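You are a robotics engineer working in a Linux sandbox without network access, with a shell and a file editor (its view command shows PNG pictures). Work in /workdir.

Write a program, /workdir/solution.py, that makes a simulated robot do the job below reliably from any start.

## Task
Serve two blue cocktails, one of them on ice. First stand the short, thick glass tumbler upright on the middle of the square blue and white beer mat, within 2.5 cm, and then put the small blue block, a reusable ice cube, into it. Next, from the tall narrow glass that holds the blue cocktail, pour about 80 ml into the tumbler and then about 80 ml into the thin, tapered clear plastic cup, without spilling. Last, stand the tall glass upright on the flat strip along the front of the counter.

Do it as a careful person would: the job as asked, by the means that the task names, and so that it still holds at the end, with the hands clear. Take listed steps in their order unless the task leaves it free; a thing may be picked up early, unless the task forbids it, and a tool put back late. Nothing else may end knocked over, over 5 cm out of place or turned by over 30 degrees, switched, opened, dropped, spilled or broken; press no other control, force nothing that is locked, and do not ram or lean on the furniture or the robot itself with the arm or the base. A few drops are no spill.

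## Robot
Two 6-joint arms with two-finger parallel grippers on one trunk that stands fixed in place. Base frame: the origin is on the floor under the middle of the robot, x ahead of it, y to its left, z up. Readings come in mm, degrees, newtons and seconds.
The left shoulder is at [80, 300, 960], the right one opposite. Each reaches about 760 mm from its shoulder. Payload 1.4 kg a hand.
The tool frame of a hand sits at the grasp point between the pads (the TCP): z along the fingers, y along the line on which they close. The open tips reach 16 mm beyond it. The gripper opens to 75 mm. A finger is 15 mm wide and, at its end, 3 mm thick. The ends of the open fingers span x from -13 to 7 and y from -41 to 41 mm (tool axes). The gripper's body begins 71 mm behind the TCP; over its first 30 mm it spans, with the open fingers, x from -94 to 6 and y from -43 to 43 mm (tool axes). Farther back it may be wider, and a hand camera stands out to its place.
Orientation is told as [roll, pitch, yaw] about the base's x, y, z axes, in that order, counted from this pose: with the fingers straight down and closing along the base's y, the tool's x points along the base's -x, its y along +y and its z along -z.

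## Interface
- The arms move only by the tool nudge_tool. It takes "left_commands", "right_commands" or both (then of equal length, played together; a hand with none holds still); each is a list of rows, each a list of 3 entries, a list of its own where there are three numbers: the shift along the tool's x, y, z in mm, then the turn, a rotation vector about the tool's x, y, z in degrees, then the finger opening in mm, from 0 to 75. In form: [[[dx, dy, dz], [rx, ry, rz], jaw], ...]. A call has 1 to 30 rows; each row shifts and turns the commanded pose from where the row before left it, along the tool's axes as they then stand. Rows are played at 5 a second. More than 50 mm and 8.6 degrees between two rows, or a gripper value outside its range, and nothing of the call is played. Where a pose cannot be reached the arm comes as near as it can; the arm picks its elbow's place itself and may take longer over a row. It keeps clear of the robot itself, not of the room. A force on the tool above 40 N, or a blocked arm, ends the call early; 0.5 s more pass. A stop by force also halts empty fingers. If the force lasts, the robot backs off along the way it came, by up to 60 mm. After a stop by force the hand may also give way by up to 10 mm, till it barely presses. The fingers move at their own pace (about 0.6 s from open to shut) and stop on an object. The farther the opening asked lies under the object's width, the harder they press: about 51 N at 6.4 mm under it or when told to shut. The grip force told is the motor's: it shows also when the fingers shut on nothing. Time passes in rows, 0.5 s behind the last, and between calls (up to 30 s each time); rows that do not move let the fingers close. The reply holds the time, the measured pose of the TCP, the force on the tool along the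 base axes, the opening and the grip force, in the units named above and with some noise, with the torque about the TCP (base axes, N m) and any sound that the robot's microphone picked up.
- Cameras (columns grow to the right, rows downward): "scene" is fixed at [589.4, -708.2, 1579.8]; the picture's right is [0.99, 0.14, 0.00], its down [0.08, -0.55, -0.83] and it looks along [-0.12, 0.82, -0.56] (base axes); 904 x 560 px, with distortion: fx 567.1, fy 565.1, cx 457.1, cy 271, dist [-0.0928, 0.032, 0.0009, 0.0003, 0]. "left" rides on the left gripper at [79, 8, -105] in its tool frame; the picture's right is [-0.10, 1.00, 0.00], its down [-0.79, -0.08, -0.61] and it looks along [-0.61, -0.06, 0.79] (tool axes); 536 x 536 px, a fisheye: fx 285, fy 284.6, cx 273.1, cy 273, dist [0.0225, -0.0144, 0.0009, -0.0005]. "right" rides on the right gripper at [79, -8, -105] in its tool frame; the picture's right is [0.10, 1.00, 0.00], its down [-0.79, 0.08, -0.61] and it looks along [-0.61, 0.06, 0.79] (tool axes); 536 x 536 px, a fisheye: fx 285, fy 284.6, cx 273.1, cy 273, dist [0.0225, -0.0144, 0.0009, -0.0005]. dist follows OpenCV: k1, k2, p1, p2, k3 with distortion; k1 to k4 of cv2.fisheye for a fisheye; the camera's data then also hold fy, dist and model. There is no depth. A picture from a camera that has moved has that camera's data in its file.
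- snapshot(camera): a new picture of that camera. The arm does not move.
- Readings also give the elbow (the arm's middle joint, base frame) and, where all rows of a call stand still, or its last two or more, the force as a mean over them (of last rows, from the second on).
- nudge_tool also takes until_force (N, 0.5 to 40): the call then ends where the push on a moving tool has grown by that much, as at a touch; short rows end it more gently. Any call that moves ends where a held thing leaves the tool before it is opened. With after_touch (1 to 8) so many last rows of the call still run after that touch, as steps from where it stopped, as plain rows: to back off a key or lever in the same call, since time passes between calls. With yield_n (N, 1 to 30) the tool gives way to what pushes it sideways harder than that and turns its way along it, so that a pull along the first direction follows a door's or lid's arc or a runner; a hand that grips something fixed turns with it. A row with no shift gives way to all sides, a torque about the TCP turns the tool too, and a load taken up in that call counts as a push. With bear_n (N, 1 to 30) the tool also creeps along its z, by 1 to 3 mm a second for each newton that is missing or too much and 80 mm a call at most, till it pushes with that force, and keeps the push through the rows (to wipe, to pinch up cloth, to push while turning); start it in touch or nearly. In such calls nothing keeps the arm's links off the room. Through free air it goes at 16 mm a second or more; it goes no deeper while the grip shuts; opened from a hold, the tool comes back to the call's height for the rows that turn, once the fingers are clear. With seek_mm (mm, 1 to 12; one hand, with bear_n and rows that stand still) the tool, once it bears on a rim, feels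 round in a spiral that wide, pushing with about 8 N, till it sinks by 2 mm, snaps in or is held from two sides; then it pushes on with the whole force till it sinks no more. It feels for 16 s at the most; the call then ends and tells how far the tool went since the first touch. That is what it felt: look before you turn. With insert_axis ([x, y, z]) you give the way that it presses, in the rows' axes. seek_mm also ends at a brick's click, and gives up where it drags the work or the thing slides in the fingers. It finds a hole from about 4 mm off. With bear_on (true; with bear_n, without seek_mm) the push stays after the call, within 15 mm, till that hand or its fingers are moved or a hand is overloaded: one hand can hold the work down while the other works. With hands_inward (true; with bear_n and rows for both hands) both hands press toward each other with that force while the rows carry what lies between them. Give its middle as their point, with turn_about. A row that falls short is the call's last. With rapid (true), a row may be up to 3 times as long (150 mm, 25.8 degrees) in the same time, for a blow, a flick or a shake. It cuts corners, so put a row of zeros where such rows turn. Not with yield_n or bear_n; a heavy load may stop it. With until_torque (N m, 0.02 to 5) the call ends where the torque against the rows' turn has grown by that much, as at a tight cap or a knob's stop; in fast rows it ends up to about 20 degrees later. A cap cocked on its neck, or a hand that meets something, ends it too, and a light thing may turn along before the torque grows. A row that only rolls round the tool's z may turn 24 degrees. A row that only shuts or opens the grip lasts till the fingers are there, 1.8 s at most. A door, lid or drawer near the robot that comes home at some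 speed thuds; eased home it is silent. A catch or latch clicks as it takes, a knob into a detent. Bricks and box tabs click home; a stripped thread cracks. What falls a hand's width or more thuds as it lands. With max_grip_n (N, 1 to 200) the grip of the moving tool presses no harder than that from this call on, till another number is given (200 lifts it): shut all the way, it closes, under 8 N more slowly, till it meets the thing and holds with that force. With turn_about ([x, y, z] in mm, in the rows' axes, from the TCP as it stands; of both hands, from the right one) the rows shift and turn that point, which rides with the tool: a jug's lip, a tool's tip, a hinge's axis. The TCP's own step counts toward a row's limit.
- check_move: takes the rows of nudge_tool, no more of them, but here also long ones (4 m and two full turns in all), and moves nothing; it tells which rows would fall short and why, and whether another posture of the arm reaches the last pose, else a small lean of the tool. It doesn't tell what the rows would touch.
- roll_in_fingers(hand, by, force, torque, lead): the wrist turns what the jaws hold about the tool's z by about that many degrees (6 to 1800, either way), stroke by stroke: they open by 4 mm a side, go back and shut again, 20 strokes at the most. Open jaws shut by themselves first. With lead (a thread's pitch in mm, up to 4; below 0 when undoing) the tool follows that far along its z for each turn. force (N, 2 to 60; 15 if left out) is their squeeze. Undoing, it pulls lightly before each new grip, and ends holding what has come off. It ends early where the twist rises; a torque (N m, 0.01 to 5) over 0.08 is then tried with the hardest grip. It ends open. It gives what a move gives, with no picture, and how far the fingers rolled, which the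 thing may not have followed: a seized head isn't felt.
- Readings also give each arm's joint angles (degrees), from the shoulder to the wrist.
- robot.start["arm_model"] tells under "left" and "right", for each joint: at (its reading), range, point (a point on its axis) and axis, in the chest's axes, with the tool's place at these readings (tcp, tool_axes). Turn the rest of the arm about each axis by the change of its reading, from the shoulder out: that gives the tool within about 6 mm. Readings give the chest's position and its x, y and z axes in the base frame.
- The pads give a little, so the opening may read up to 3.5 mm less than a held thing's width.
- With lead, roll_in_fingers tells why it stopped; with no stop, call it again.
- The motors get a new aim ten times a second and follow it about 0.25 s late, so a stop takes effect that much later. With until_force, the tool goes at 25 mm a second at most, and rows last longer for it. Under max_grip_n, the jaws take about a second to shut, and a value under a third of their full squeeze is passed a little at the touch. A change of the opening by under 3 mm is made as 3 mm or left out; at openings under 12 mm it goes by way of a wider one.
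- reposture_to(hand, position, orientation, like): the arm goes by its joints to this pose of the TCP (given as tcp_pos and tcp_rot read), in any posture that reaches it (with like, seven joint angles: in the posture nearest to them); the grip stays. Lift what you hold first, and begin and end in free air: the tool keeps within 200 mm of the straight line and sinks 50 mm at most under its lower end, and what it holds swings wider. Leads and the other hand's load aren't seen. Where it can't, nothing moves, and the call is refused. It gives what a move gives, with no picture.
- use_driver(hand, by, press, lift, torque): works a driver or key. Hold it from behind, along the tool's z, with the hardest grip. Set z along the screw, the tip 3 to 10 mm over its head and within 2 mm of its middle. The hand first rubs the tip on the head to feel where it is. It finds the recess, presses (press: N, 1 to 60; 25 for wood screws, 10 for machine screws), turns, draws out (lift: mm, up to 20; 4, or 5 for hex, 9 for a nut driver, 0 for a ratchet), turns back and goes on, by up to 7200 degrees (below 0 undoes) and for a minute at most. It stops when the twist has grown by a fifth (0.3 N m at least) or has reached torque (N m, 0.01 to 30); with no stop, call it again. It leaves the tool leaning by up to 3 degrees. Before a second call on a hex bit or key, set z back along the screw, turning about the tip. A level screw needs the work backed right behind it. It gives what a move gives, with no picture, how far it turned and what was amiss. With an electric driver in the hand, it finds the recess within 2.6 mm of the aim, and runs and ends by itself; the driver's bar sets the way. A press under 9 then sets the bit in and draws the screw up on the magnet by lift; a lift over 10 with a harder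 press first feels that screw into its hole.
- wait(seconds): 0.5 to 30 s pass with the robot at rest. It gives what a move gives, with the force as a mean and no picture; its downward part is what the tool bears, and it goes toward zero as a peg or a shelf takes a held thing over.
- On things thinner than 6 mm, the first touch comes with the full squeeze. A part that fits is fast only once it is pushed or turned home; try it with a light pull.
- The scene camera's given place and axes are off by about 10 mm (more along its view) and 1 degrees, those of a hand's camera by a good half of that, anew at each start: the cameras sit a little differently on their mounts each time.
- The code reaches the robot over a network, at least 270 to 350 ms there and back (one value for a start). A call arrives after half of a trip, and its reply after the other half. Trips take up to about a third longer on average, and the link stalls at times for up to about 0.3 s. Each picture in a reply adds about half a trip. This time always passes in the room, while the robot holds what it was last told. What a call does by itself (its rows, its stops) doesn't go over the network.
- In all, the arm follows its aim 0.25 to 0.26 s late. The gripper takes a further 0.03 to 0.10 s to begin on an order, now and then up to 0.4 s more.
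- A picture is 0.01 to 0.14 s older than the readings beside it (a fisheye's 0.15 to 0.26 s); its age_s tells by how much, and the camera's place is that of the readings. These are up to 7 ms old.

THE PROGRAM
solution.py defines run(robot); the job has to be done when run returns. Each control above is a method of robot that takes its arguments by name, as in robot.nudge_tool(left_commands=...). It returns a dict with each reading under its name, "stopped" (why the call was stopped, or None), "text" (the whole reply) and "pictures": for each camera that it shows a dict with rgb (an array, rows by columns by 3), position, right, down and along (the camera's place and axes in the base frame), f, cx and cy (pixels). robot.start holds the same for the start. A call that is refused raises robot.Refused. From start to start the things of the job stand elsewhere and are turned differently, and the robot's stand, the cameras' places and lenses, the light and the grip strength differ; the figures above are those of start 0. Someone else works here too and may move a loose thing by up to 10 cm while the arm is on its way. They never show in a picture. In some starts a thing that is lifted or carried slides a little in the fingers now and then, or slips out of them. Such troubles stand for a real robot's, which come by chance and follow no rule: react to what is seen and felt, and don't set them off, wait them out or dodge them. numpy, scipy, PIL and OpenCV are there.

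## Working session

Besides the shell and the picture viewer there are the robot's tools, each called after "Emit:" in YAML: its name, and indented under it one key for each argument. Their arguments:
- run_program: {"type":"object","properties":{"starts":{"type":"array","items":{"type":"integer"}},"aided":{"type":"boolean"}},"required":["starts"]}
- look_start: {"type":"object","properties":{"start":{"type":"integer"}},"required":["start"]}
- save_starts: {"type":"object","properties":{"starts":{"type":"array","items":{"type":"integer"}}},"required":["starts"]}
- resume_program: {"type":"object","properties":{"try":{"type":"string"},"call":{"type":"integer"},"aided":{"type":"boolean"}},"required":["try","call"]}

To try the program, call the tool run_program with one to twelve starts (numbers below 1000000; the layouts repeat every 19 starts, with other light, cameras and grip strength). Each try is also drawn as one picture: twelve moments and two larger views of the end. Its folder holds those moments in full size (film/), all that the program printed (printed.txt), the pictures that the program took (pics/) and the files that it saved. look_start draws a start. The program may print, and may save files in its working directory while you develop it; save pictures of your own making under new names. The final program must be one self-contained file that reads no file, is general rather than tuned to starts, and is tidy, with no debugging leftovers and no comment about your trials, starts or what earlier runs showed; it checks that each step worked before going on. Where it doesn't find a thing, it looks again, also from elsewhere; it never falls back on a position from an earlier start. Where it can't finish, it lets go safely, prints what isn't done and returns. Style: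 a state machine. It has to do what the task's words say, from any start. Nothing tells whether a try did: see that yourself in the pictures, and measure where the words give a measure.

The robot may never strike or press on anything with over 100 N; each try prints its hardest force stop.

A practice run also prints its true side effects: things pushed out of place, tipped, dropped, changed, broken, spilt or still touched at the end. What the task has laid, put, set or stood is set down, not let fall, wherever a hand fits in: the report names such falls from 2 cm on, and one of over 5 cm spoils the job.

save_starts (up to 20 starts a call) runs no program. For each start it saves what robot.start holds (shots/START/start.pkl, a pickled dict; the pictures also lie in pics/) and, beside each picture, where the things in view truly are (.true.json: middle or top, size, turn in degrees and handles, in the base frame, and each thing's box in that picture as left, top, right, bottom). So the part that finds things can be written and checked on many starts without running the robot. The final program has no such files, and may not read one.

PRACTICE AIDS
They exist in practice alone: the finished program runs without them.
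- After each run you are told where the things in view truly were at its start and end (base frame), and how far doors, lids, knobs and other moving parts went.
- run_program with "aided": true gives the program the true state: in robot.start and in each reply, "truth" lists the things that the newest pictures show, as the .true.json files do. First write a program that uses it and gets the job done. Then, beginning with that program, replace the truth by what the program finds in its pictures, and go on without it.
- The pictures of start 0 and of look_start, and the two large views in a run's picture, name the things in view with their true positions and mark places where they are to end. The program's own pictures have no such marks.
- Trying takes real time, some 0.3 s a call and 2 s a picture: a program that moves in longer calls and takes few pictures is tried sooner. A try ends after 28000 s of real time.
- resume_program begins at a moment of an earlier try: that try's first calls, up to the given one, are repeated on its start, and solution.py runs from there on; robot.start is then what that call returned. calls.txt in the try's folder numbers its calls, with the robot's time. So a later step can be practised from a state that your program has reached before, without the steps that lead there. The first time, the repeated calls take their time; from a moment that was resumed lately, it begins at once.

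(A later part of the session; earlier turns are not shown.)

View /workdir/runs/024_start8016/film.png

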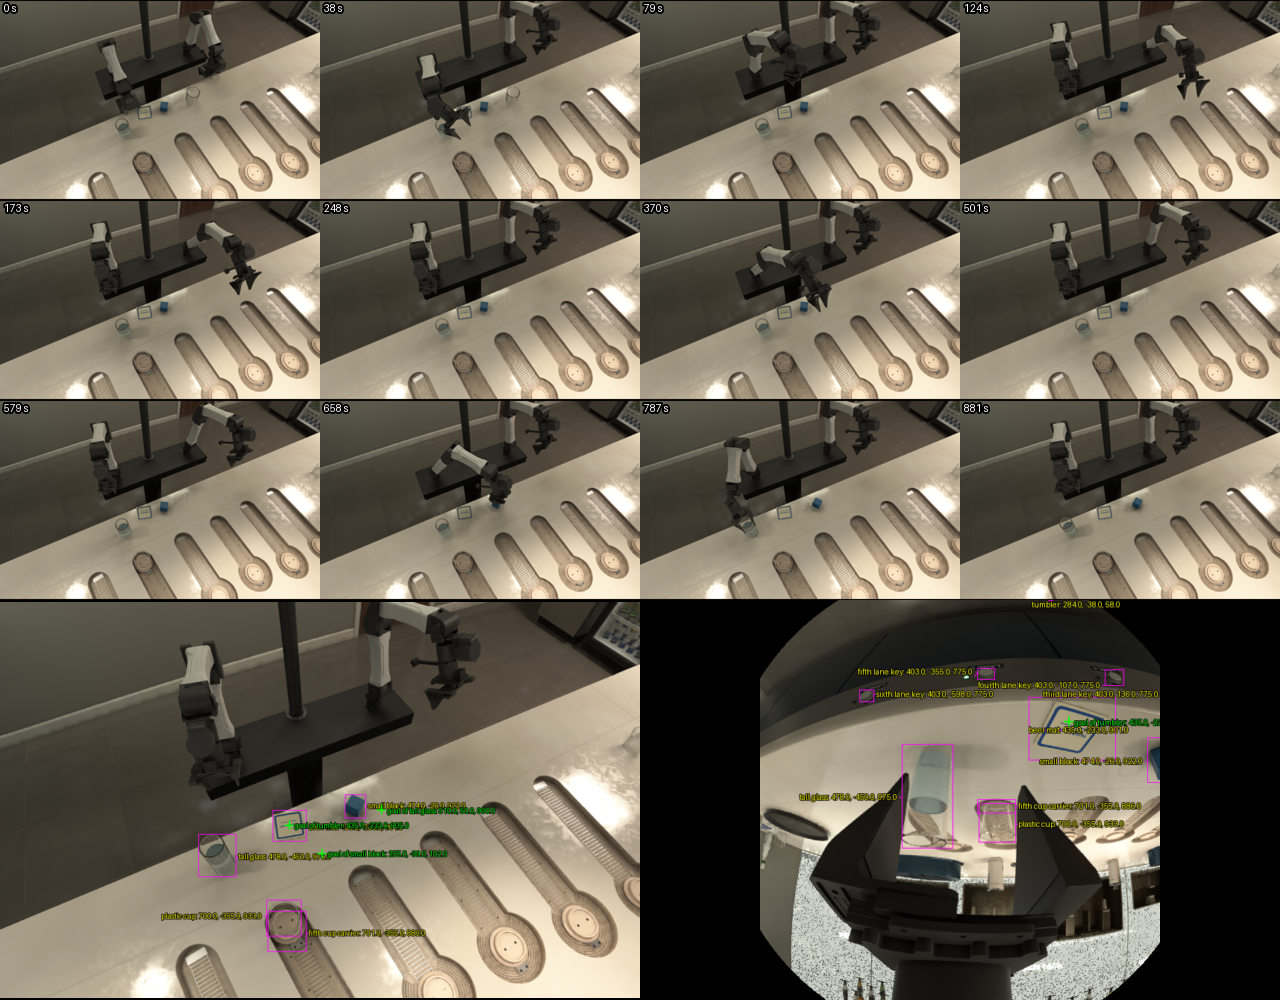

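```bash
cd /workdir; head -90 runs/024_start8016/calls.txt | tr '\n' ';' | cut -c1-4000; echo; ls runs/024_start8016/pics/*.png | head -40 | xargs -n1 basename | tr '\n' ' '; echo; cat src/h_plan.py
```

```text
1 3.2 s nudge_tool;2 3.5 s snapshot;3 7.0 s nudge_tool;4 7.3 s snapshot;5 7.8 s snapshot;6 11.6 s nudge_tool;7 11.9 s snapshot;8 14.7 s nudge_tool;9 17.9 s nudge_tool;10 18.3 s snapshot;11 22.2 s nudge_tool;12 24.6 s nudge_tool;13 24.9 s snapshot;14 30.0 s nudge_tool;15 30.3 s snapshot;16 38.0 s nudge_tool;17 38.3 s snapshot;18 41.0 s snapshot;19 43.2 s nudge_tool;20 47.1 s nudge_tool;21 47.4 s snapshot;22 49.4 s nudge_tool;23 51.4 s nudge_tool;24 51.7 s snapshot;25 54.0 s nudge_tool;26 55.6 s nudge_tool;27 57.3 s nudge_tool;28 57.6 s snapshot;29 60.5 s nudge_tool;30 62.3 s nudge_tool;31 63.5 s nudge_tool;32 66.5 s nudge_tool;33 66.8 s snapshot;34 68.7 s nudge_tool;35 71.8 s nudge_tool;36 72.8 s reposture_to;37 74.1 s wait;38 77.0 s nudge_tool;39 78.4 s nudge_tool;40 78.7 s snapshot;41 81.4 s nudge_tool;42 81.7 s snapshot;43 84.9 s nudge_tool;44 85.2 s snapshot;45 88.3 s nudge_tool;46 88.6 s snapshot;47 92.7 s nudge_tool;48 96.4 s nudge_tool;49 96.7 s snapshot;50 100.9 s nudge_tool;51 104.5 s nudge_tool;52 104.9 s snapshot;53 108.6 s nudge_tool;54 108.9 s snapshot;55 113.9 s nudge_tool;56 117.3 s nudge_tool;57 117.6 s snapshot;58 120.4 s nudge_tool;59 120.7 s snapshot;60 123.6 s nudge_tool;61 123.9 s snapshot;62 128.4 s nudge_tool;63 131.9 s nudge_tool;64 132.2 s snapshot;65 135.3 s nudge_tool;66 135.6 s snapshot;67 138.8 s nudge_tool;68 139.1 s snapshot;69 143.8 s nudge_tool;70 147.1 s nudge_tool;71 147.4 s snapshot;72 151.7 s nudge_tool;73 152.0 s snapshot;74 155.1 s nudge_tool;75 155.4 s snapshot;76 159.2 s nudge_tool;77 161.4 s nudge_tool;78 161.7 s snapshot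;79 164.4 s nudge_tool;80 166.7 s nudge_tool;81 167.2 s snapshot;82 170.7 s nudge_tool;83 170.9 s snapshot;84 172.9 s wait;85 173.2 s snapshot;86 177.7 s nudge_tool;87 180.0 s nudge_tool;88 180.3 s snapshot;89 183.1 s nudge_tool;90 186.7 s nudge_tool;

000_left.png 000_right.png 000_scene.png 002_left.png 005_right.png 006_scene.png 008_right.png 012_left.png 016_right.png 019_right.png 022_right.png 023_scene.png 027_right.png 030_right.png 035_right.png 042_right.png 051_scene.png 053_right.png 056_right.png 058_right.png 062_left.png 066_right.png 069_right.png 073_left.png 075_left.png 078_left.png 082_right.png 084_right.png 086_right.png 091_left.png 093_left.png 096_left.png 099_right.png 103_left.png 105_left.png 107_scene.png 110_right.png 114_left.png 118_right.png 120_right.png 


# ---------------------------------------------------------------- planning

GLASS_PITCH, GLASS_GRIP = 75.0, 88.0   # the tool's pitch on the tall glass, and the height at which it takes it
WEDGE = 17.5                           # the pitch at which a finger's two edges slope alike
LIFT = 30.0
OPENINGS = {"tumbler": 36.0, "cube": 62.0, "glass": 75.0}


class Grasp(NamedTuple):
    merit: float
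    hand: Hand
    pose: tuple
    ready: tuple   # the pose from which it is approached
    load: Load


class Pour(NamedTuple):
    """A way to tip the tall glass over a vessel."""
    target: str
    rim: np.ndarray    # the middle of its rim when this was planned
    direction: float   # the bearing in which the glass tips
    azimuth: float     # the fingers' bearing while it is upright
    back: float        # how far it is drawn in while it is upright, to spare the arm's reach

    def holds(self, world):
        return flat_distance(self.rim, world.top(self.target)) < 25

    def poses(self, world, load, tilts):
        """The tool's poses for some tilts. The lip comes over the vessel's middle and stays clear of its rim."""
        rim, ahead, angles = world.top(self.target), heading(self.direction), np.radians(tilts)
        forward = np.interp(tilts, [0, 42, 55], [-75, -10, 0])
        height = np.maximum(np.interp(tilts, [0, 42, 55, 70, 80], [195, 61, 51, 36, 29]),
                            COUNTER + 25 + GLASS.height * np.cos(angles) - rim[2])
        upright = load.upright(self.azimuth)
        lip = load.foot + GLASS.height * load.axes[:, 2] + GLASS.ring * ahead @ upright
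        axes = Rotation.from_rotvec(angles[:, None] * np.cross(UP, ahead)).as_matrix() @ upright
        drawn_in = np.interp(tilts, [0, 30], [self.back, 0])[:, None] * heading(self.azimuth)
        return rim + forward[:, None] * ahead + height[:, None] * UP - drawn_in - axes @ lip, axes


def retreat(name, axes):
    """The way from a grasp to where the open fingers are well clear of the thing."""
    if name == "glass":
        return 10 * UP - 65 * np.cross(axes[..., 1], UP)
    return 60 * UP + 0 * axes[..., 1]


def grasp_poses(name, place, radial):
    """Positions, axes and pitches of the tool for the ways to take a thing, from about the bearing `radial`."""
    if name == "glass":
        azimuth, pitch = combinations(radial + np.arange(-60, 61, 7.5), [GLASS_PITCH])
        return place[:3] + GLASS_GRIP * UP + 0 * heading(azimuth), attitude(azimuth, pitch), pitch
    if name == "tumbler":   # pinched by its wall, which holds the better the steeper the fingers are
        azimuth, pitch, side = combinations(radial + np.arange(-60, 61, 12), (25, 35, 44, 48, 51, 54, 57, 60), (-1, 1))
        depth, aside, reach = 2 + 22 * np.cos(np.radians(pitch)), 37.5 * side, 0.7
    else:                   # by its top, so that it can be lowered far into the tumbler
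        azimuth, pitch = combinations(place[3] + np.arange(4) * 90, (17, 24, 30, 35, 40, 44, 48, 52, 56))
        depth, aside, reach = np.full(len(pitch), 10.0), 0 * pitch, 2.0
    ahead = np.minimum(reach * depth * np.tan(np.radians(pitch - WEDGE)), 12)
    tips = (place[:3] + (SHAPES[name].height - depth)[:, None] * UP + aside[:, None] * heading(azimuth + 90)
            + ahead[:, None] * heading(azimuth))
    axes = attitude(azimuth, pitch)
    return tips - 16 * axes[..., 2], axes, pitch


class Planner:
    """Chooses poses and ways that the arms can reach and that keep clear of everything on the map."""

    def __init__(self, world):
        self.world = world

    def clearance(self, hand, positions, axes, opening, load=None, ignore=()):
        middles, radii = hand.body(positions, axes, opening)
        if load:
            middles = np.concatenate([middles, posed(load.hull(), positions, axes)], -2)
            radii = np.r_[radii, np.zeros(len(load.hull()))]
        return (np.minimum(self.world.gaps(middles, ignore), middles[..., 2] - self.world.floor()) - radii).min(-1)

    def comfort(self, hand, positions, axes, opening, load=None, ignore=(), standing=False):
        """How well the hand can take each pose: up to 10, and below 0 if it can't. A `standing` load is let be."""
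        clearance = self.clearance(hand, positions, axes, opening, None if standing else load, ignore)
        return np.minimum(np.minimum(hand.ease(positions, axes, load) - 2, (clearance - 6) / 2), 10)

    def grasp(self, hands, name, onward):
        """The best grasp on a thing, or None. onward(hand, load) tells how comfortably the job can go on from it."""
        place, opening, best, known = self.world.places[name], OPENINGS[name], None, {}
        for hand in hands:
            positions, axes, pitches = grasp_poses(name, place, bearing(place[:3] - hand.arm.base))
            ready = positions + retreat(name, axes)
            comforts = np.min([self.comfort(hand, at, axes, opening, ignore=[name]) for at in (positions, ready)], 0)
            for i in np.flatnonzero(comforts > 0):
                load = Load(name, (place[:3] - positions[i]) @ axes[i], axes[i].T @ turn([0, 0, place[3]]), pitches[i])
                kind = (hand.name, *np.round(load.foot))
                if kind not in known:
                    known[kind] = onward(hand, load)
                comfort = min(comforts[i], known[kind], hand.ease(positions[i] + LIFT * UP, axes[i], load) - 2)
                swing = np.linalg.norm(turn_vector(hand.aim[1].T @ axes[i]))
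                merit = min(comfort, 6) + 0.2 * comfort - 0.2 * pitches[i] - 0.02 * swing
                if comfort > 0 and (best is None or merit > best.merit):
                    best = Grasp(merit, hand, (positions[i], axes[i]), (ready[i], axes[i]), load)
        return best

    def placing(self, hand, load, feet, ignore=()):
        """The best pose for standing a load with its foot at one of `feet`, and how comfortable that is."""
        if not len(feet):
            return None, -np.inf
        which, swing = combinations(np.arange(len(feet)), np.arange(-70, 71, 7))
        feet, ignore = np.array(feet)[which.astype(int)], [load.name, *ignore]
        axes = load.upright(bearing(feet - hand.arm.base) + swing)
        positions, opening = feet - axes @ load.foot, OPENINGS[load.name]
        comforts = np.min([self.comfort(hand, positions, axes, opening, load, ignore, standing=True),
                           self.comfort(hand, positions + LIFT * UP, axes, opening, load, ignore, standing=True),
                           self.comfort(hand, positions + retreat(load.name, axes), axes, opening, None, ignore)], 0)
        turning = np.abs((bearing(axes[..., 1]) - bearing(hand.aim[1][:, 1]) + 180) % 360 - 180)
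        i = np.argmax(comforts - 0.02 * np.abs(swing) - 0.02 * turning
                      - 0.01 * np.linalg.norm(positions - hand.aim[0], axis=1))
        return (positions[i], axes[i]), comforts[i]

    def free_spots(self, name, xs, ys):
        """The places of a grid on the counter where a thing would stand well clear of the others and the mat."""
        spots = np.stack(combinations(xs, ys, [COUNTER]), 1)
        gaps = np.minimum(self.world.gaps(spots, [name]),
                          np.linalg.norm(spots - self.world.places["mat"][:3], axis=1) - MAT.radius + 20)
        return spots[gaps > SHAPES[name].radius + 45]

    def pour(self, hand, load, target):
        """The best way to pour into a vessel, and how comfortable that is."""
        rim, tilts, best = self.world.top(target), np.array([0, 15, 30, 42, 55, 70, 84]), None
        radial, back = bearing(rim - hand.arm.base), np.clip(flat_distance(rim, hand.arm.base) - 510, 0, 130)
        for swing, aside in zip(*combinations(np.arange(-60, 61, 10), (-76, -68, -60, 60, 68, 76))):
            pour = Pour(target, rim, radial + swing + aside, radial + swing, back)
            positions, axes = pour.poses(self.world, load, tilts)
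            comfort = hand.ease(positions, axes, load).min() - 2
            if comfort > 0:
                others = self.clearance(hand, positions, axes, 62, load, ["glass", target])
                comfort = min(comfort, 10, (others.min() - 6) / 2)
            merit = comfort - 0.02 * abs(swing) - 0.1 * abs(abs(aside) - 66)
            if best is None or (comfort > 0, merit) > (best[2] > 0, best[0]):
                best = merit, pour, comfort
        return best[1:]

    def above(self, hand, pose, by):
        """A pose some way above another, drawn in or out as far as the arm's reach demands."""
        shifts = np.array([0, -30, 30, -60, 60, -90, -120])
        positions = pose[0] + by * UP + shifts[:, None] * heading(bearing(pose[0] - hand.arm.base))
        comforts = self.comfort(hand, positions, np.tile(pose[1], (len(shifts), 1, 1)), hand.opening, hand.load)
        return positions[np.argmax(np.minimum(comforts, 2))], pose[1]

    def sights(self, hand, positions, axes, name, place):
        """For many poses of a hand: the share of a thing's outline in its camera's sight, how far and how steeply."""
        shape, frame = SHAPES[name], turn([0, 0, place[3]])
        eyes = positions + axes @ hand.mount[0]
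        points = posed(shape.outline((eyes[0] - place[:3]) @ frame)[0][::5], place[:3], frame)
        pixels, view = hand.pixels((points - positions[:, None]) @ axes), hand.blank
        seen = hand.masked(view, hand.opening, hand.load).sees(pixels)
        seen &= view.sees(pixels + 0.1 * (pixels - view.middle))
        lines = points[:, None] + np.linspace(0.1, 0.9, 7)[:, None] * (eyes[:, None] - points)[:, :, None]
        seen &= self.world.gaps(lines, [name]).min(-1) > -6
        rays = eyes - place[:3] - shape.height * UP
        distances = np.linalg.norm(rays, axis=1)
        return seen.mean(1), distances, np.degrees(np.arcsin(rays[:, 2] / distances))

    def vantage(self, hand, name, place, near, count=1200):
        """A pose, `near` itself if that will do, from which the hand's camera shows a thing well, and its cost."""
        shape, draw = SHAPES[name], RANDOM.uniform
        azimuth = bearing(place[:3] - hand.arm.base) + draw(-45, 45, count)
        if hand.load:   # the camera looks up from under the fingers, so a hand that is nearly level has to nod
            axes = hand.load.upright(azimuth) @ turn([0, max(hand.load.pitch - 55, 0), 0])
        else:
            axes = attitude(azimuth, draw(15, 65, count))
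        steep = np.radians(draw(shape.lowest_view + 4, 65, count))[:, None]
        away = np.sin(steep) * UP - np.cos(steep) * heading(azimuth + draw(-40, 40, count))
        eyes = place[:3] + shape.height * UP + draw(150, shape.farthest_view - 40, count)[:, None] * away
        positions = eyes - axes @ hand.mount[0]
        positions, axes = np.concatenate([[near[0]], positions]), np.concatenate([[near[1]], axes])
        reached = hand.ease(positions, axes, hand.load) > 2
        if not reached.any():
            return None, np.inf
        positions, axes = positions[reached], axes[reached]
        travel = np.linalg.norm(positions - near[0], axis=1) / 120 + np.linalg.norm(axes - near[1], axis=(1, 2))
        comforts = self.comfort(hand, positions, axes, hand.opening, hand.load)
        shares, distances, slopes = self.sights(hand, positions, axes, name, place)
        costs = (travel + np.maximum(distances - 220, 0) / 50 + np.maximum(shape.lowest_view + 12 - slopes, 0) / 6
                 + 7 * (1 - shares) - (comforts + 3 * (travel == 0)) / 4)
        costs[(comforts < 5 * (travel > 0)) | (shares < 0.65) | (slopes < shape.lowest_view)
              | (distances > shape.farthest_view - 30)] = np.inf
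        i = np.argmin(costs)
        return (positions[i], axes[i]), costs[i]

    def route(self, hand, goal, count=150):
        """Poses that lead the hand to `goal` within its reach and with room to spare."""
        start, draw = hand.aim, RANDOM.uniform
        frames = blend([start, goal], np.array([0.0, 1.0]), np.linspace(0, 1, 101))[1]
        marks = np.linspace(0, 3, 31)
        mixing = np.stack([np.interp(marks, np.arange(4), corner) for corner in np.eye(4)], 1)
        best = -np.inf, None
        for boldness in (0.0, 0.5, 1.0, 1.0, *[1.5, 1.2] * 8):
            n = count if boldness else 1
            shares = np.stack([np.zeros(n), draw(0, 0.4, n), draw(0.6, 1, n), np.ones(n)], 1)
            corners = start[0] + shares[..., None] * (goal[0] - start[0])
            outward = unit((corners[:, 1:3] - hand.arm.base) * [1, 1, 0])
            corners[:, 1:3] += boldness * (draw(-10, 170, (n, 2, 1)) * UP + draw(-140, 60, (n, 2, 1)) * outward
                                           + draw(-50, 50, (n, 2, 1)) * np.cross(UP, outward))
            shares[:, 1:3] = np.clip(shares[:, 1:3] + boldness * draw(-0.4, 0.4, (n, 2)), 0, 1)
            positions, axes = mixing @ corners, frames[np.rint(100 * shares @ mixing.T).astype(int)]
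            eases = hand.ease(positions, axes, hand.load)
            lengths = np.linalg.norm(np.diff(corners, axis=1), axis=2).sum(1)
            reached = np.flatnonzero(eases.min(1) > min(1.5, eases[0, 0], max(eases[0, -1], -1)) - 0.5)
            if not len(reached):
                continue
            clearances = self.clearance(hand, positions[reached], axes[reached], hand.opening, hand.load)
            ends = [np.minimum(clearances[:, [k]], 30) + 0.25 * np.linalg.norm(positions[reached] - pose[0], axis=2)
                    for k, pose in ((0, start), (-1, goal))]
            shortfalls = (np.minimum(np.minimum(*ends), 30) - clearances).max(1)
            merits = -shortfalls - 0.015 * lengths[reached]
            k = np.argmax(merits)
            if merits[k] > best[0] and shortfalls[k] < 12:
                best = merits[k], [(positions[reached[k], j], axes[reached[k], j]) for j in (10, 20)]
                if shortfalls[k] < 3:
                    break
        if best[1] is None:
            raise Setback(f"the {hand.name} hand has no free way")
        return [*best[1], goal]
```

```bash
cd /workdir && R=runs/024_start8016; ls $R/film; python3 dev/mont.py 3 1.0 $R/pics/030_right.png $R/pics/035_right.png $R/pics/042_right.png 2>&1 | tail -2; for f in 030 035 042; do python3 -c "
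import json; j=json.load(open('$R/pics/${f}_right.json')); print(j['position'],j['along'])"; done
```

```text
00_0s.png
01_38s.png
02_79s.png
03_124s.png
04_173s.png
05_248s.png
06_370s.png
07_501s.png
08_579s.png
09_658s.png
10_787s.png
11_881s.png
[347.3, -74.4, 1103.2] [0.7735, 0.5165, -0.3674]
[346.4, -79.7, 1102.3] [0.7723, 0.5064, -0.3836]
[344.3, -82.1, 1078.3] [0.7728, 0.5178, -0.3671]
```

View /tmp/a.png

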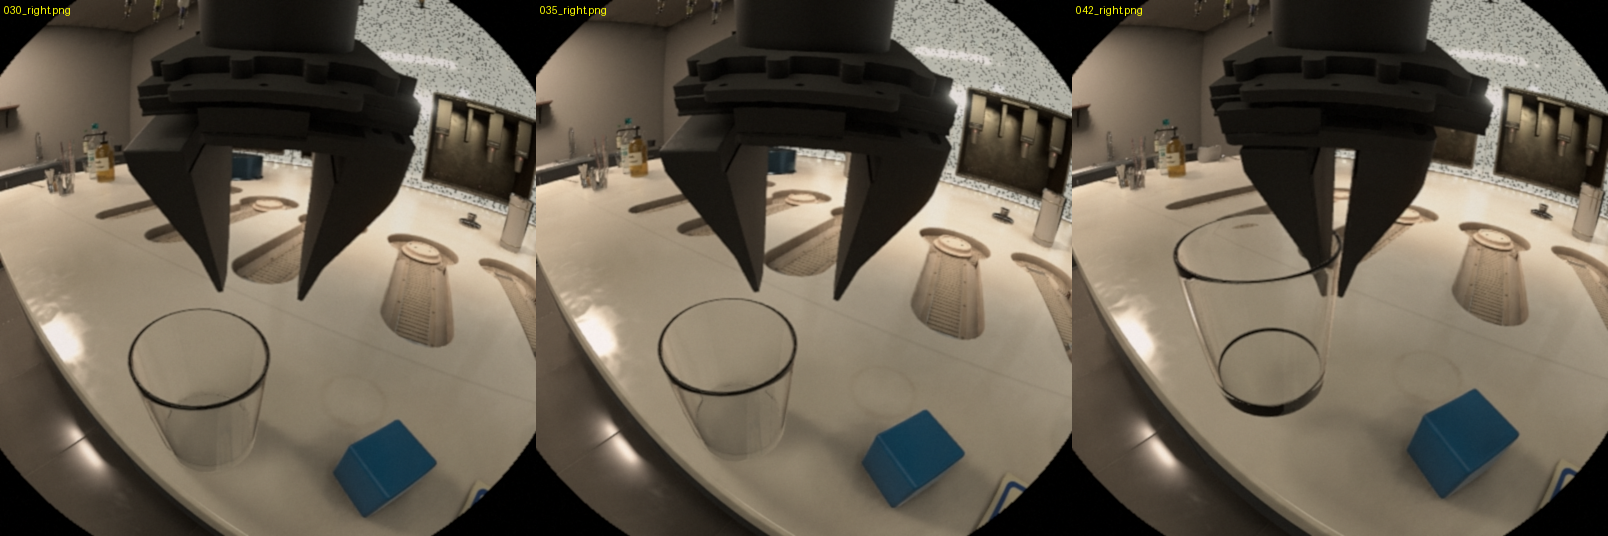

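```bash
cd /workdir && R=runs/024_start8016; python3 - <<'EOF'
from PIL import Image
R='/workdir/runs/024_start8016/'
a=Image.open(R+'pics/023_scene.png').crop((180,60,620,400)).resize((880,680)); b=Image.open(R+'pics/051_scene.png').crop((180,60,620,400)).resize((880,680))
o=Image.new('RGB',(1760,680)); o.paste(a,(0,0)); o.paste(b,(880,0)); o.save('/tmp/a.png')
EOF
python3 -c "
import json; j=json.load(open('$R/pics/053_right.json')); print(j['position'],j['along'])"; cat dev/fake.py; cat src/g_map.py
```

```text
[336.3, -226.1, 1151.0] [0.8532, 0.4717, -0.2224]
"""kinematic dry run without pictures: perception replaced by the truth"""
import sys; sys.path.insert(0,'/workdir/dev')
from truepose import *
from scipy.spatial.transform import Rotation as Ro
def dry(s,rng=None,verbose=False):
    m=module(); d,T=shot(s); TR={n:tplace(T[NM[n]]) for n in m.SHAPES}
    if rng is not None:
        for _ in range(100):
            n=rng.choice(['mat','cube','glass','tumbler']); p=TR[n]+np.r_[rng.uniform(30,100)*m.heading(rng.uniform(0,360)),rng.uniform(0,90)]
            if TR['cup'][0]-295<p[0]<TR['cup'][0]-75 and all(m.flat_distance(p,TR[o])>m.SHAPES[n].radius+m.SHAPES[o].radius+15 for o in TR if o!=n): TR[n]=p; break
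    class R:
        Refused=KeyError; start=d; t=0; pics=0; hold=0
        def __init__(s): s.r=dict(d); s.P={h:(np.array(d[h+'_tcp_pos']),Ro.from_euler('xyz',d[h+'_tcp_rot'],degrees=True).as_matrix()@m.FINGERS_DOWN) for h in('left','right')}
        def nudge_tool(s,**kw):
            (k,rows),=[(k,v) for k,v in kw.items() if k.endswith('commands')]; h=k[:-9]; p,A=s.P[h]; assert 1<=len(rows)<=30
            H=J.crew.hands[h=='right']
            for a,b,w in rows:
                assert np.linalg.norm(a)<50 and np.linalg.norm(b)<8.6,(a,b); p=p+A@a; A=A@m.turn(b)
                e=H.arm.ease(H.arm.posture(p,A)[0])
                if e<-3: print('   ease',s_,round(e,1),p)
            s.P[h]=p,A; s.t+=len(rows)*.2+.8; s.r=dict(s.r,stopped=None,time=s.t)
            if H.load: p,A=H.arm.pose(H.arm.posture(p,A)[0]+H.arm.give(p,A,H.weight,H.centre))
            s.r[h+'_tcp_pos']=p; s.r[h+'_tcp_rot']=Ro.from_matrix(A@m.FINGERS_DOWN).as_euler('xyz',degrees=True)
            if w<1:
                if not H.load: n=min(('tumbler','cube','glass'),key=lambda n:np.linalg.norm(J.world.top(n)-p) if n in J.world.places else 1e9); s.hold={'tumbler':4,'cube':43,'glass':61}[n]
                w=s.hold
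            s.r[h+'_grip_width']=w; return s.r
        def wait(s,seconds): s.t+=seconds; return s.r
    s_=s; r=R(); J=m.Job(r); W=J.world; states=[]
    def see(n):
        W.put(n,W.places.get(n,TR[n]),5)
    def glance(c):
        r.pics+=1
        for n in TR:
            if n!='cup' and n not in W.confirmed: see(n)
    def observe(c,wanted=None):
        r.pics+=1; f=set(); p,A=c.hand.pose()
        for n in list(W.places):
            a,b,e=c.planner.sights(c.hand,p[None],A[None],n,W.places[n])
            if n==wanted or a>.6 and b<450 and e>m.SHAPES[n].lowest_view: f.add(n); see(n)
            if n==wanted and verbose: print('   look',n,a,b,e)
        W.confirmed|=f; return None,f
    m.Crew.glance=glance; m.Crew.observe=observe; m.Hand.calibrate=lambda h:True; m.Hand.look=lambda h:None
    m.Shape.candidates=lambda sh,*a:[TR[n] for n in TR if m.SHAPES[n] is sh]; m.Cube.candidates=m.Shape.candidates
    m.Crew.sightings=lambda *a:[]; m.Crew.accept=lambda c,v,n,*a:(see(n),True)[1]
    V=[200]; m.Crew.find_seat=lambda *a,**k:True; m.Hand.in_tool_axes=lambda *a:None
    class CU:
        def __init__(s,v): pass
        def locate(s,l,*a): return l,1
        def volume(s,l,*a):
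            if J.tipped is not None: V[0]=min(V[0],m.capacity(J.tipped-2.5))
            return V[0],1
    m.CloseUp=CU; m.fit=lambda *a:m.Sighting(0,0,0,1)
    def ice(j): j.iced=True; return j.choose()
    m.Job.check_ice=ice; SB=[]; rec=m.Job.recover
    m.Job.recover=lambda j:(SB.append(1),rec(j))[1]
    mv=m.Hand.move
    def mv2(h,*a,**k):
        mv(h,*a,**k); r.r[h.name+'_tcp_pos']=h.aim[0]; r.r[h.name+'_tcp_rot']=Ro.from_matrix(h.aim[1]@m.FINGERS_DOWN).as_euler('xyz',degrees=True)
    m.Hand.move=mv2
    pick=m.Crew.pick
    def pick2(c,n,o): pick(c,n,o); states.append('%s:%s%d'%(n,c.hand.name[0],c.hand.load.pitch))
    m.Crew.pick=pick2
    room=m.Job.room_for_fingers
    def room2(j,pose,o):
        x=room(j,pose,o); states.append('fall %d'%((pose[0]+pose[1]@j.crew.hand.load.foot)[2]-x-916)); return x
    m.Job.room_for_fingers=room2
    t0=time.time(); J.run(); print(s,'t %.0f pics %d cpu %.1f'%(r.t,r.pics,time.time()-t0),states,'setbacks',len(SB),{k:round(v) for k,v in J.served.items()},{n:TR[n][:2].round().tolist() for n in TR} if SB else '')
if __name__=='__main__':
    seed=int(sys.argv[1])
    for s in [int(a) for a in sys.argv[2:]] or range(19): dry(s,np.random.default_rng(seed*100+s) if seed else None,len(sys.argv)>2)


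# ---------------------------------------------------------------- where things stand

class SceneCamera:
    """The fixed camera. Its offsets are a shift and a turn in its own axes."""

    doubt = np.diag([8.0, 8.0, 16.0, 0.7, 0.7, 0.7]) ** 2
    noise = np.array([2.0, 6.0, 30.0])   # beyond a fit's own: in any direction, along the ray, and in tilt

    def __init__(self, robot):
        self.robot, self.offsets = robot, np.zeros(6)

    def look(self):
        view = View(self.robot.snapshot(camera="scene")["pictures"]["scene"])
        view.eye, view.stated = self, (view.position, view.axes)
        view.position, view.axes = self.camera(view, self.offsets)
        return view

    def camera(self, view, offsets):
        position, axes = view.stated
        return position + axes @ offsets[:3], axes @ turn(offsets[3:])

    def correct(self, offsets):
        self.offsets = offsets


class Map:
    """A Kalman filter over the things' places and the offsets of each camera or of the arm that bears it."""

    def __init__(self, eyes):
        self.eyes, self.places = eyes, {}
        self.confirmed = set()   # the things that a hand's camera has seen, also those in a hand
        self.covariance = block_diag(*(eye.doubt for eye in eyes), np.eye(2 * len(SHAPES)))
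        sizes = [len(eye.doubt) for eye in eyes] + [2] * len(SHAPES)
        self.slots = dict(zip([*eyes, *SHAPES], np.split(np.arange(sum(sizes)), np.cumsum(sizes)[:-1])))

    def put(self, name, place, doubt):
        """Notes a thing's new place, known to about `doubt`."""
        slot = self.slots[name]
        self.covariance[slot] = self.covariance[:, slot] = 0
        self.covariance[slot, slot] = doubt ** 2
        self.places[name] = np.array([place[0], place[1], COUNTER + SHAPES[name].foot, place[3]])

    def forget(self, name):
        self.confirmed.discard(name)
        self.places.pop(name, None)

    def doubt(self, name):
        slot = self.slots[name]
        return float(np.sqrt(self.covariance[slot, slot].max()))

    def loosen(self, eye, share):
        """Allows for an arm's offsets having changed with its posture or load."""
        self.covariance[np.ix_(self.slots[eye], self.slots[eye])] += share ** 2 * eye.doubt

    def absorb(self, view, name, sighting):
        """Takes a sighting in and corrects the view's pose. Returns False for a sighting that can't be true."""
        eye, hub = view.eye, SHAPES[name].height * UP
        position, axes = view.position, view.axes
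        own = np.r_[self.slots[eye], self.slots[name]]
        ray = unit(sighting.place[:3] + hub - position)
        noise = sighting.covariance + block_diag(
            eye.noise[0] ** 2 * np.eye(3) + eye.noise[1] ** 2 * np.outer(ray, ray), eye.noise[2] ** 2 * np.eye(2))

        def seeming(change):
            true_position, true_axes = eye.camera(view, eye.offsets + change[:-2])
            skew = axes @ true_axes.T
            top = self.places[name][:3] + np.r_[change[-2:], 0] + hub
            return np.r_[position + skew @ (top - true_position) - hub, turn_vector(skew)[:2]]

        before = dict(self.places), self.covariance.copy()
        for moved in (name not in self.places, True):
            if moved:
                self.put(name, sighting.place, 100.0)
            slope = np.zeros((5, len(self.covariance)))
            expected = seeming(np.zeros(len(own)))
            slope[:, own] = np.stack([(seeming(0.01 * e) - expected) / 0.01 for e in np.eye(len(own))], 1)
            surprise = np.r_[sighting.place[:3], sighting.tilt] - expected
            spread = slope @ self.covariance @ slope.T + noise
            if surprise @ np.linalg.solve(spread, surprise) < (40 if moved else 18):
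                break
        else:
            self.places, self.covariance = before
            return False
        gain = self.covariance @ slope.T @ np.linalg.inv(spread)
        self.apply(gain @ surprise)
        self.covariance -= gain @ spread @ gain.T
        view.position, view.axes = eye.camera(view, eye.offsets)
        self.places[name][3] = sighting.place[3] + turn_vector(view.axes @ axes.T)[2]
        return True

    def apply(self, change):
        for eye in self.eyes:
            eye.correct(eye.offsets + change[self.slots[eye]])
        for name, place in self.places.items():
            place[:2] += change[self.slots[name]]

    def top(self, name):
        return self.places[name][:3] + SHAPES[name].height * UP

    def floor(self):
        """The height above which it is safe to be anywhere, as a thing not yet seen may stand anywhere."""
        return COUNTER + max((shape.height for name, shape in SHAPES.items() if name not in self.confirmed), default=0)

    def gaps(self, points, ignore=()):
        """Distance of points from the things that stand on the counter."""
        gaps = np.full(points.shape[:-1], np.inf)
        for name in self.places.keys() - {"mat", *ignore}:
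            x, y, z = self.top(name)
            aside = np.hypot(points[..., 0] - x, points[..., 1] - y) - SHAPES[name].radius - min(self.doubt(name), 15)
            above = points[..., 2] - z
            gap = np.where((aside > 0) & (above > 0), np.hypot(aside, above), np.maximum(aside, above))
            gaps = np.minimum(gaps, gap)
        return gaps
```

View /tmp/a.png

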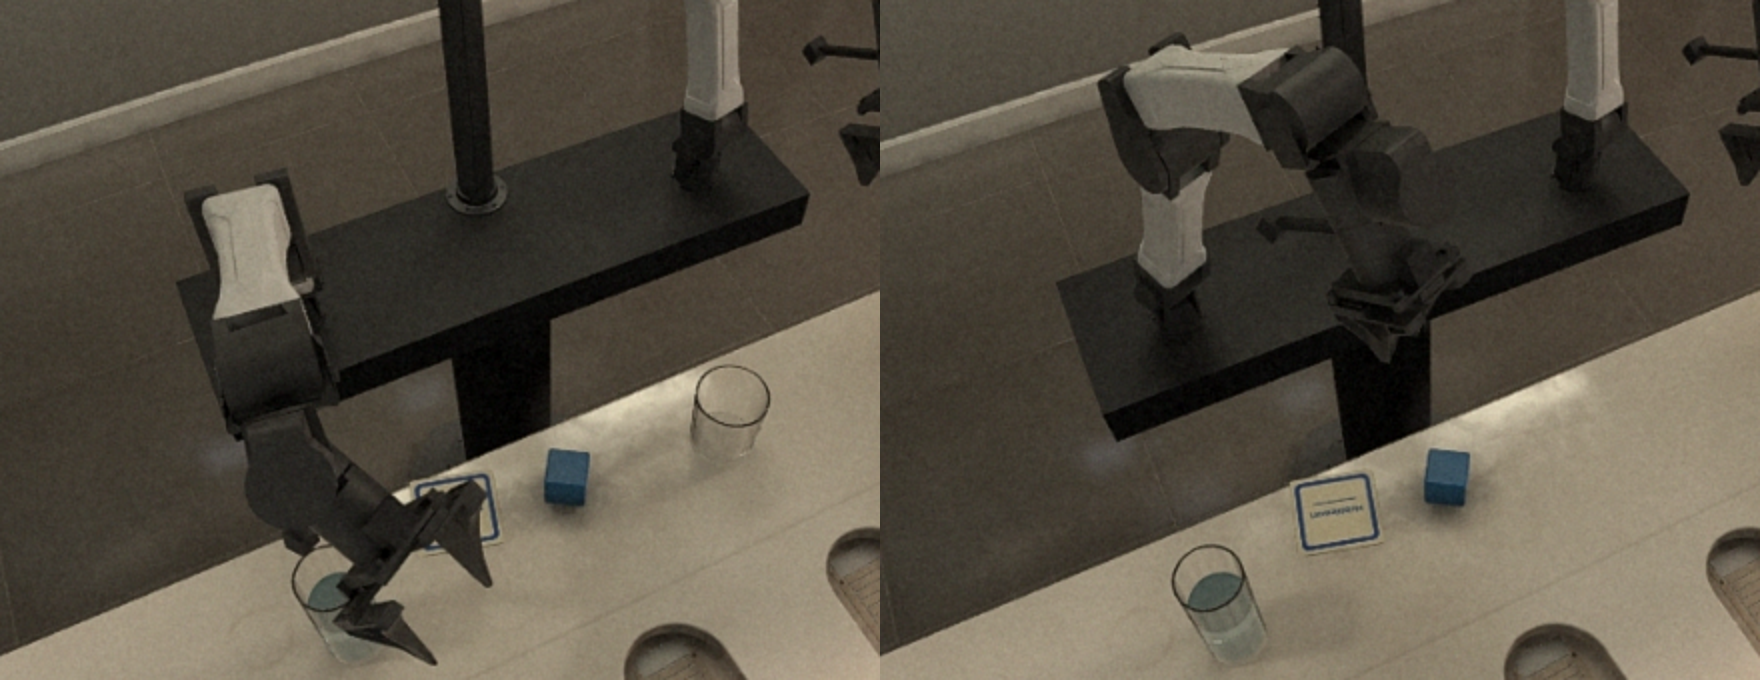

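```bash
cd /workdir && for r in runs/01[4-8]_* runs/02[34]_*; do n=$(grep -c "Setback" $r/printed.txt); [ $n -gt 0 ] && echo "$r: $(grep Setback $r/printed.txt | sed -E 's/Setback: //; s/the commanded pose is now the measured one//; s/was stopped: stopped in//; s/\((right|left) hand\)//' | cut -c1-70 | head -4 | tr '\n' '|')"; done; cat src/a_head.py | sed -n 1,80p; sed -n 1,60p src/c_shapes.py; grep -n "WORK_AREA *=" -A2 src/*.py
```

```text
runs/014_start3004: the tumbler slid in the fingers|
runs/014_start3018: the tumbler slid in the fingers|the right hand  row 8 : the held thing left the tool; |
runs/014_start3020: the glass slid in the fingers|
runs/015_start4010: the left hand  row 7 : the held thing left the tool; |
runs/015_start4016: the fingers missed the tumbler|
runs/015_start4024: the cube can't be taken|
runs/016_start5007: the left hand  row 8 : the held thing left the tool; |
runs/016_start5011: the right hand  row 15 : the held thing left the tool; |
runs/016_start5018: the right hand  row 10 : the arm was blocked; |
runs/018_start6006: the right hand  row 15 : the held thing left the tool; |
runs/018_start6017: the left hand  row 9 : the held thing left the tool; |the right hand  row 7 : the held thing left the tool; |
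runs/023_start7026: the left hand  row 6 : the held thing left the tool; |the left hand  row 12 : the held thing left the tool; |the left hand  row 8 : the held thing left the tool; |
runs/023_start7027: the glass slid in the fingers|
runs/024_start8016: the right hand  row 9 : the held thing left the tool; |the tumbler can't be found|the tumbler can't be found|the tumbler can't be found|
runs/024_start8018: the right hand  row 14 : the held thing left the tool; |
"""Serve two blue cocktails, one of them on ice. Lengths are in mm, angles in degrees."""
import copy
import itertools
from typing import NamedTuple

import cv2
import numpy as np
from scipy.linalg import block_diag
from scipy.spatial.transform import Rotation

UP = np.array([0.0, 0.0, 1.0])
FINGERS_DOWN = np.diag([-1.0, 1.0, -1.0])
COUNTER = 900.0
WORK_AREA = np.array([[320.0, -650.0], [830.0, 650.0]])
RANDOM = np.random.default_rng(0)


class Setback(Exception):
    """A step did not go as planned."""


def turn(vector):
    """Rotation matrix for a rotation vector in degrees."""
    return cv2.Rodrigues(np.radians(np.asarray(vector, float)))[0]


def turn_vector(matrix):
    return Rotation.from_matrix(matrix).as_rotvec(degrees=True)


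def heading(azimuth):
    a = np.radians(azimuth)
    return np.stack([np.cos(a), np.sin(a), np.zeros_like(a)], -1)


def bearing(vector):
    return np.degrees(np.arctan2(vector[..., 1], vector[..., 0]))


def flat_distance(a, b):
    return float(np.hypot(a[0] - b[0], a[1] - b[1]))


def at_height(point, z):
    return np.array([point[0], point[1], z], float)


def around(point, reach):
    """The corners of a square region on the counter."""
    return point[:2] + np.array([[-reach], [reach]])


def attitude(azimuth, pitch):
    """Tool axes with the fingers `pitch` off straight down, pointing towards `azimuth`."""
    azimuth, pitch = np.broadcast_arrays(np.asarray(azimuth, float), np.radians(pitch))
    ahead, sine, cosine = heading(azimuth), np.sin(pitch)[..., None], np.cos(pitch)[..., None]
    return np.stack([-cosine * ahead - sine * UP, heading(azimuth + 90), sine * ahead - cosine * UP], -1)


def posed(points, position, axes):
    """Points given in a frame's axes, for one pose of that frame or for many."""
    return position[..., None, :] + points @ np.swapaxes(axes, -1, -2)


def combinations(*choices):
    """One flat array for each choice, together covering all their combinations."""
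    return [part.ravel().astype(float) for part in np.meshgrid(*choices, indexing="ij")]


def unit(vectors):
    return vectors / (np.linalg.norm(vectors, axis=-1, keepdims=True) + 1e-12)


def dot(a, b):
    return np.sum(a * b, -1)


def across(vectors):
    """Unit normals of directions in a picture."""
    return unit(np.stack([-vectors[..., 1], vectors[..., 0]], -1))


# ---------------------------------------------------------------- shapes and their outlines

class Shape:
    """A thing standing on the counter. Its place is (x, y, z of its foot, yaw)."""

    channel = "dark"
    line_width = 0.0      # width of the line that is traced; 0 for a step edge
    contrast = 0.1        # a response of this size counts as clearly seen
    radius = height = foot = weight = 0.0
    lowest_view = 20.0    # the least angle from above at which a hand's camera can measure it
    farthest_view = 460.0
    lifts = (-16, 0, 16)  # the seeming heights at which a hand's camera seeks it
    yaws, yaw_play = (0.0,), 0.001
    slack = 2.0           # pixels by which a searched place may miss the line

    def outline(self, eye):
        """Points and tangents of the outline, in the thing's own axes, seen from `eye`."""
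        raise NotImplementedError

    def hull(self):
        """Points on an upright cylinder around the thing, in its own axes."""
        angles, heights = combinations(np.arange(12) * 30.0, np.linspace(0, self.height, 2 + int(self.height / 40)))
        return self.radius * heading(angles) + heights[:, None] * UP

    def flank(self, view, foot):
        """Pixels from the middle of the traced line to its clear background."""
        return 0.5 * self.line_width / view.pixel_size(foot + self.height * UP) + 1.6 if self.line_width else 1.0

    def response(self, before, here, after):
        return here - (before + after) / 2 if self.line_width else before - after

    def clearness(self, before, here, after):
        strength = here - np.maximum(before, after) if self.line_width else before - after
        return np.clip(strength / self.contrast, 0, 1)

    def marks(self, view, pixels, normals, traced):
        """How surely the outline shows at each of its fitted pixels."""
        return traced

    def measurable(self, view, places):
        """Whether a camera is near and high enough for measuring the thing at some places."""
        rays = view.position - places[..., :3] - self.height * UP
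        steep = unit(rays)[..., 2] > np.sin(np.radians(self.lowest_view - 2))
        return steep & (np.linalg.norm(rays, axis=-1) < self.farthest_view) | (not view.fisheye)

    def reaches(self, view):
        """How far to look for the outline in each round of a fit, in pixels."""
        return (8, 5, 3, 2, 1.5) if view.fisheye else (3, 2, 1.5)

    def scores(self, view, places):
        return line_scores(view, self, places, self.slack)

    def candidates(self, view, region, heights, count=5):
        """The most promising and mutually distinct places in a region."""
        step = 1.6 * self.slack * view.pixel_size(at_height(region.mean(0), heights[0] + self.height))
        places = np.stack(combinations(*(np.arange(*span, step) for span in region.T), heights, self.yaws), 1)
        places = places[view.sees(view.project(places[:, :3] + self.height * UP)) & self.measurable(view, places)]
        if not len(places):
src/a_head.py:14:WORK_AREA = np.array([[320.0, -650.0], [830.0, 650.0]])
src/a_head.py-15-RANDOM = np.random.default_rng(0)
src/a_head.py-16-
```

```bash
cd /workdir/dev && cat truepose.py | head -30; cat fuzz.py
```

```text
from util import *
import copy
NM={'tumbler':'tumbler','glass':'tall glass','cup':'plastic cup','mat':'beer mat','cube':'small block'}
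def tplace(t): return np.array([t['centre'][0],t['centre'][1],t['foot_top_z'][0],t['yaw']],float)
def truepose(m,v,tcp,T,names=('tumbler','mat','cube','glass','cup'),maxd=430):
    """rotation (about tcp) and shift of the camera that fits truth"""
    p0,A0=v.position.copy(),v.axes.copy()
    def setx(x): Q=m.turn(x[3:]); v.position=tcp+x[:3]+Q@(p0-tcp); v.axes=Q@A0
    use=[(m.SHAPES[n],tplace(T[NM[n]])) for n in names if NM[n] in T and T[NM[n]].get('tilt',0)==0]
    use=[(s,p) for s,p in use if np.linalg.norm(p[:3]-p0)<maxd and v.sees(v.project(p[:3]+s.height*m.UP))]
    if not use: return None
    D=[drawn(m,s,v,p) for s,p in use]
    best=None
    G=m.grid(*[np.arange(-6,6.1,.75)]*3)[:,:3]
    from scipy.spatial.transform import Rotation as Ro
    Q=Ro.from_rotvec(G,degrees=True).as_matrix(); tot=np.zeros(len(G))
    for (s,p),(pts,px,n) in zip(use,D):
        PX=v.lens(np.einsum('gpi,gij->gpj',pts[None]-tcp-(Q@(p0-tcp))[:,None],Q@A0))
        ch=cv2.GaussianBlur(v.channels[s.channel],(0,0),2.0); k=5
        a,b,c=(m.sample(ch,PX+j*k*n) for j in(-1,0,1))
        r=(b-np.maximum(a,c))*3 if s.line_width else (a-c)
        tot+=(np.clip(r/s.contrast,0,1)*v.sees(PX)).mean(1)*(0.3 if s is m.CUP else 1)
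    x=np.r_[0,0,0,G[np.argmax(tot)]]
    for reach in (9,6,4,2,2):
        setx(x); obs=[]
        for s,p in use:
            pts,px,n=drawn(m,s,v,p)
            off,w=m.trace(v,s,px,n,reach,s.flank(v,p))
            obs.append((pts,px+off[:,None]*n,n,w))
        pts,tg,n,w=(np.concatenate(z) for z in zip(*obs))
"""dry run with injected troubles"""
import sys; sys.path.insert(0,'/workdir/dev')
from truepose import *
from scipy.spatial.transform import Rotation as Ro
import traceback,io,contextlib
def dry(s,seed,P=1.0):
    rng=np.random.default_rng(seed); m=module(); d,T=shot(s); TR={n:tplace(T[NM[n]]) for n in m.SHAPES}; ev=[]; S=dict(held=None,iced=False,V=200.,got={'tumbler':0,'cup':0})
    def chance(p,what):
        if rng.random()<p*P: ev.append(what); print('  !',what); return True
    def drop(H):
        n=S['held']; S['held']=None; p,A=H.pose(); f=p+A@H.load.foot if H.load else TR[n]
        if n=='cube' and m.flat_distance(f,TR['tumbler'])<20: S['iced']=True
        TR[n]=np.r_[f[:2],TR[n][2:]]
    class R:
        class Refused(Exception): pass
        start=d; t=0; hold=0
        def __init__(s): s.r=dict(d); s.P={h:(np.array(d[h+'_tcp_pos']),Ro.from_euler('xyz',d[h+'_tcp_rot'],degrees=True).as_matrix()@m.FINGERS_DOWN) for h in('left','right')}
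        def reposture_to(s,hand,position,orientation,like):
            s.P[hand]=np.array(position),Ro.from_euler('xyz',orientation,degrees=True).as_matrix()@m.FINGERS_DOWN; s.r=dict(s.r,stopped=None); return s.r
        def nudge_tool(s,**kw):
            (k,rows),=kw.items(); h=k[:-9]; p,A=s.P[h]; assert 1<=len(rows)<=30; H=J.crew.hands[h=='right']; stop=None
            if chance(.012,'stop'): rows=rows[:rng.integers(1,len(rows)+1)]; stop='blocked'
            for a,b,w in rows:
                assert np.linalg.norm(a)<50 and np.linalg.norm(b)<8.6,(a,b); p=p+A@a; A=A@m.turn(b)
            s.P[h]=p,A; s.t+=len(rows)*.2+.8; s.r=dict(s.r,stopped=stop,time=s.t)
            if H.load: p,A=H.arm.pose(H.arm.posture(p,A)[0]+H.arm.give(p,A,H.weight,H.centre))
            s.r[h+'_tcp_pos']=p; s.r[h+'_tcp_rot']=Ro.from_matrix(A@m.FINGERS_DOWN).as_euler('xyz',degrees=True)
            if w<1 and s.r[h+'_grip_width']>20 and not S['held']:
                n=min(('tumbler','cube','glass'),key=lambda n:np.linalg.norm(TR[n][:3]+(m.SHAPES[n].height-10-50*(n=='glass'))*m.UP-p))
                if m.flat_distance(TR[n],p)<55 and not chance(.05,'miss'): S['held']=n; s.hold={'tumbler':6,'cube':43,'glass':61}[n]
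            elif S['held'] and H is J.crew.hand and (w>1 or (H.pose()[0][2]<1030 or S['held']=='cube') and chance(.03,'slip '+S['held'])): drop(H)
            s.r[h+'_grip_width']=s.hold if S['held'] and H is J.crew.hand else w
            if not S['held'] and chance(.01,'moved'):
                for _ in range(100):
                    n=rng.choice(['mat','cube','glass','tumbler']); q=TR[n]+np.r_[rng.uniform(30,100)*m.heading(rng.uniform(0,360)),0]
                    if n=='mat' and m.flat_distance(TR[n],TR['tumbler'])<60 or m.flat_distance(TR[n],p)<130: continue
                    if TR['cup'][0]-295<q[0]<TR['cup'][0]-75 and all(m.flat_distance(q,TR[o])>m.SHAPES[n].radius+m.SHAPES[o].radius+15 for o in TR if o!=n): TR[n]=q; ev[-1]+=' '+n; break
            return s.r
        def wait(s,seconds): s.t+=seconds; return s.r
    r=R(); J=m.Job(r); W=J.world
    def spot(c,v,n,region,*a):
        if n==S['held'] or n=='cube' and S['iced'] or not np.all((region[0]<TR[n][:2])&(TR[n][:2]<region[1])): return []
        return [m.Sighting(TR[n],0,0,rng.choice([.3,.58]) if rng.random()<.3*P else .9)]
    m.Map.absorb=lambda w,v,n,s:(w.put(n,s.place,5),True)[1]
    m.Crew.sightings=spot; m.Hand.calibrate=lambda h:True; m.Hand.look=lambda h:h.blank; m.SceneCamera.look=lambda s:None
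    m.Shape.candidates=lambda sh,*a:[TR[n] for n in TR if m.SHAPES[n] is sh]; m.Cube.candidates=m.Shape.candidates
    def seat(c,v,*a, **k):
        if chance(.03,'slid '+c.hand.load.name) and c.hand.load.name=='glass': c.hand.load=c.hand.load._replace(foot=c.hand.load.foot-rng.uniform(5,30)*c.hand.load.axes[:,2])
        return rng.random()>.2*P
    m.Crew.find_seat=seat
    class CU:
        def __init__(s,v): pass
        def locate(s,l,*a): return l,float(m.flat_distance(TR['glass'],W.places['glass'])<15)
        def volume(s,l,*a): return S['V']+rng.normal()*2,float(rng.random()>.2*P)
    m.CloseUp=CU; m.fit=lambda *a:m.Sighting(0,0,0,1); m.sample=lambda *a:np.full(27,float(S['iced'])); m.View.project=lambda v,p:np.full(p.shape[:-1]+(2,),260.)
    mv=m.Hand.move
    def mv2(h,*a,**k):
        try: mv(h,*a,**k)
        finally:
            if S['held']=='glass' and h.load:
                v=min(S['V'],m.capacity(max(h.load.tilt(h.aim[1])-2.5,1)))
                if v<S['V']: S['got'][J.pour.target]+=S['V']-v; S['V']=v
        r.r[h.name+'_tcp_pos']=h.aim[0]; r.r[h.name+'_tcp_rot']=Ro.from_matrix(h.aim[1]@m.FINGERS_DOWN).as_euler('xyz',degrees=True)
    m.Hand.move=mv2; steps=[]
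    for n in 'prepare survey take_tumbler place_tumbler take_cube lower_cube check_ice take_glass aim_pour gauge_glass tip_glass stand_glass finish recover give_up'.split():
        setattr(m.Job,n,(lambda f,n:lambda j:(steps.append(n),print(n,*([round(S['V']),round(j.volume or 0),round(j.lag,1)] if n in('tip_glass','stand_glass') else [])),f(j))[2])(getattr(m.Job,n),n))
    out=io.StringIO()
    try:
        with contextlib.redirect_stdout(out): J.run()
    except Exception: print(s,seed,'CRASH',traceback.format_exc().splitlines()[-1],steps[-4:],ev[-3:],[l.split()[-1] for l in traceback.format_exc().splitlines() if 'built' in l])
    else:
        ok=S['iced'] and not S['held'] and m.flat_distance(TR['tumbler'],TR['mat'])<25 and all(68<v<95 for v in S['got'].values()) and 'Not done' not in out.getvalue()
        if not ok: print(s,seed,'FAIL',len(steps),S['iced'],S['held'],'%.0f'%m.flat_distance(TR['tumbler'],TR['mat']),{k:round(v) for k,v in S['got'].items()},'events',len(ev),'setbacks',out.getvalue().count('Setback'),[l[9:45] for l in out.getvalue().splitlines() if l.startswith('Setback')][-2:])
    if os.environ.get('V'): print(out.getvalue().replace('\n','; ')[-700:],ev,{n:TR[n].round() for n in TR})
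if __name__=='__main__':
    for seed in range(int(sys.argv[1]),int(sys.argv[2])): dry(seed%19,seed,float(os.environ.get('P',.6)))
```

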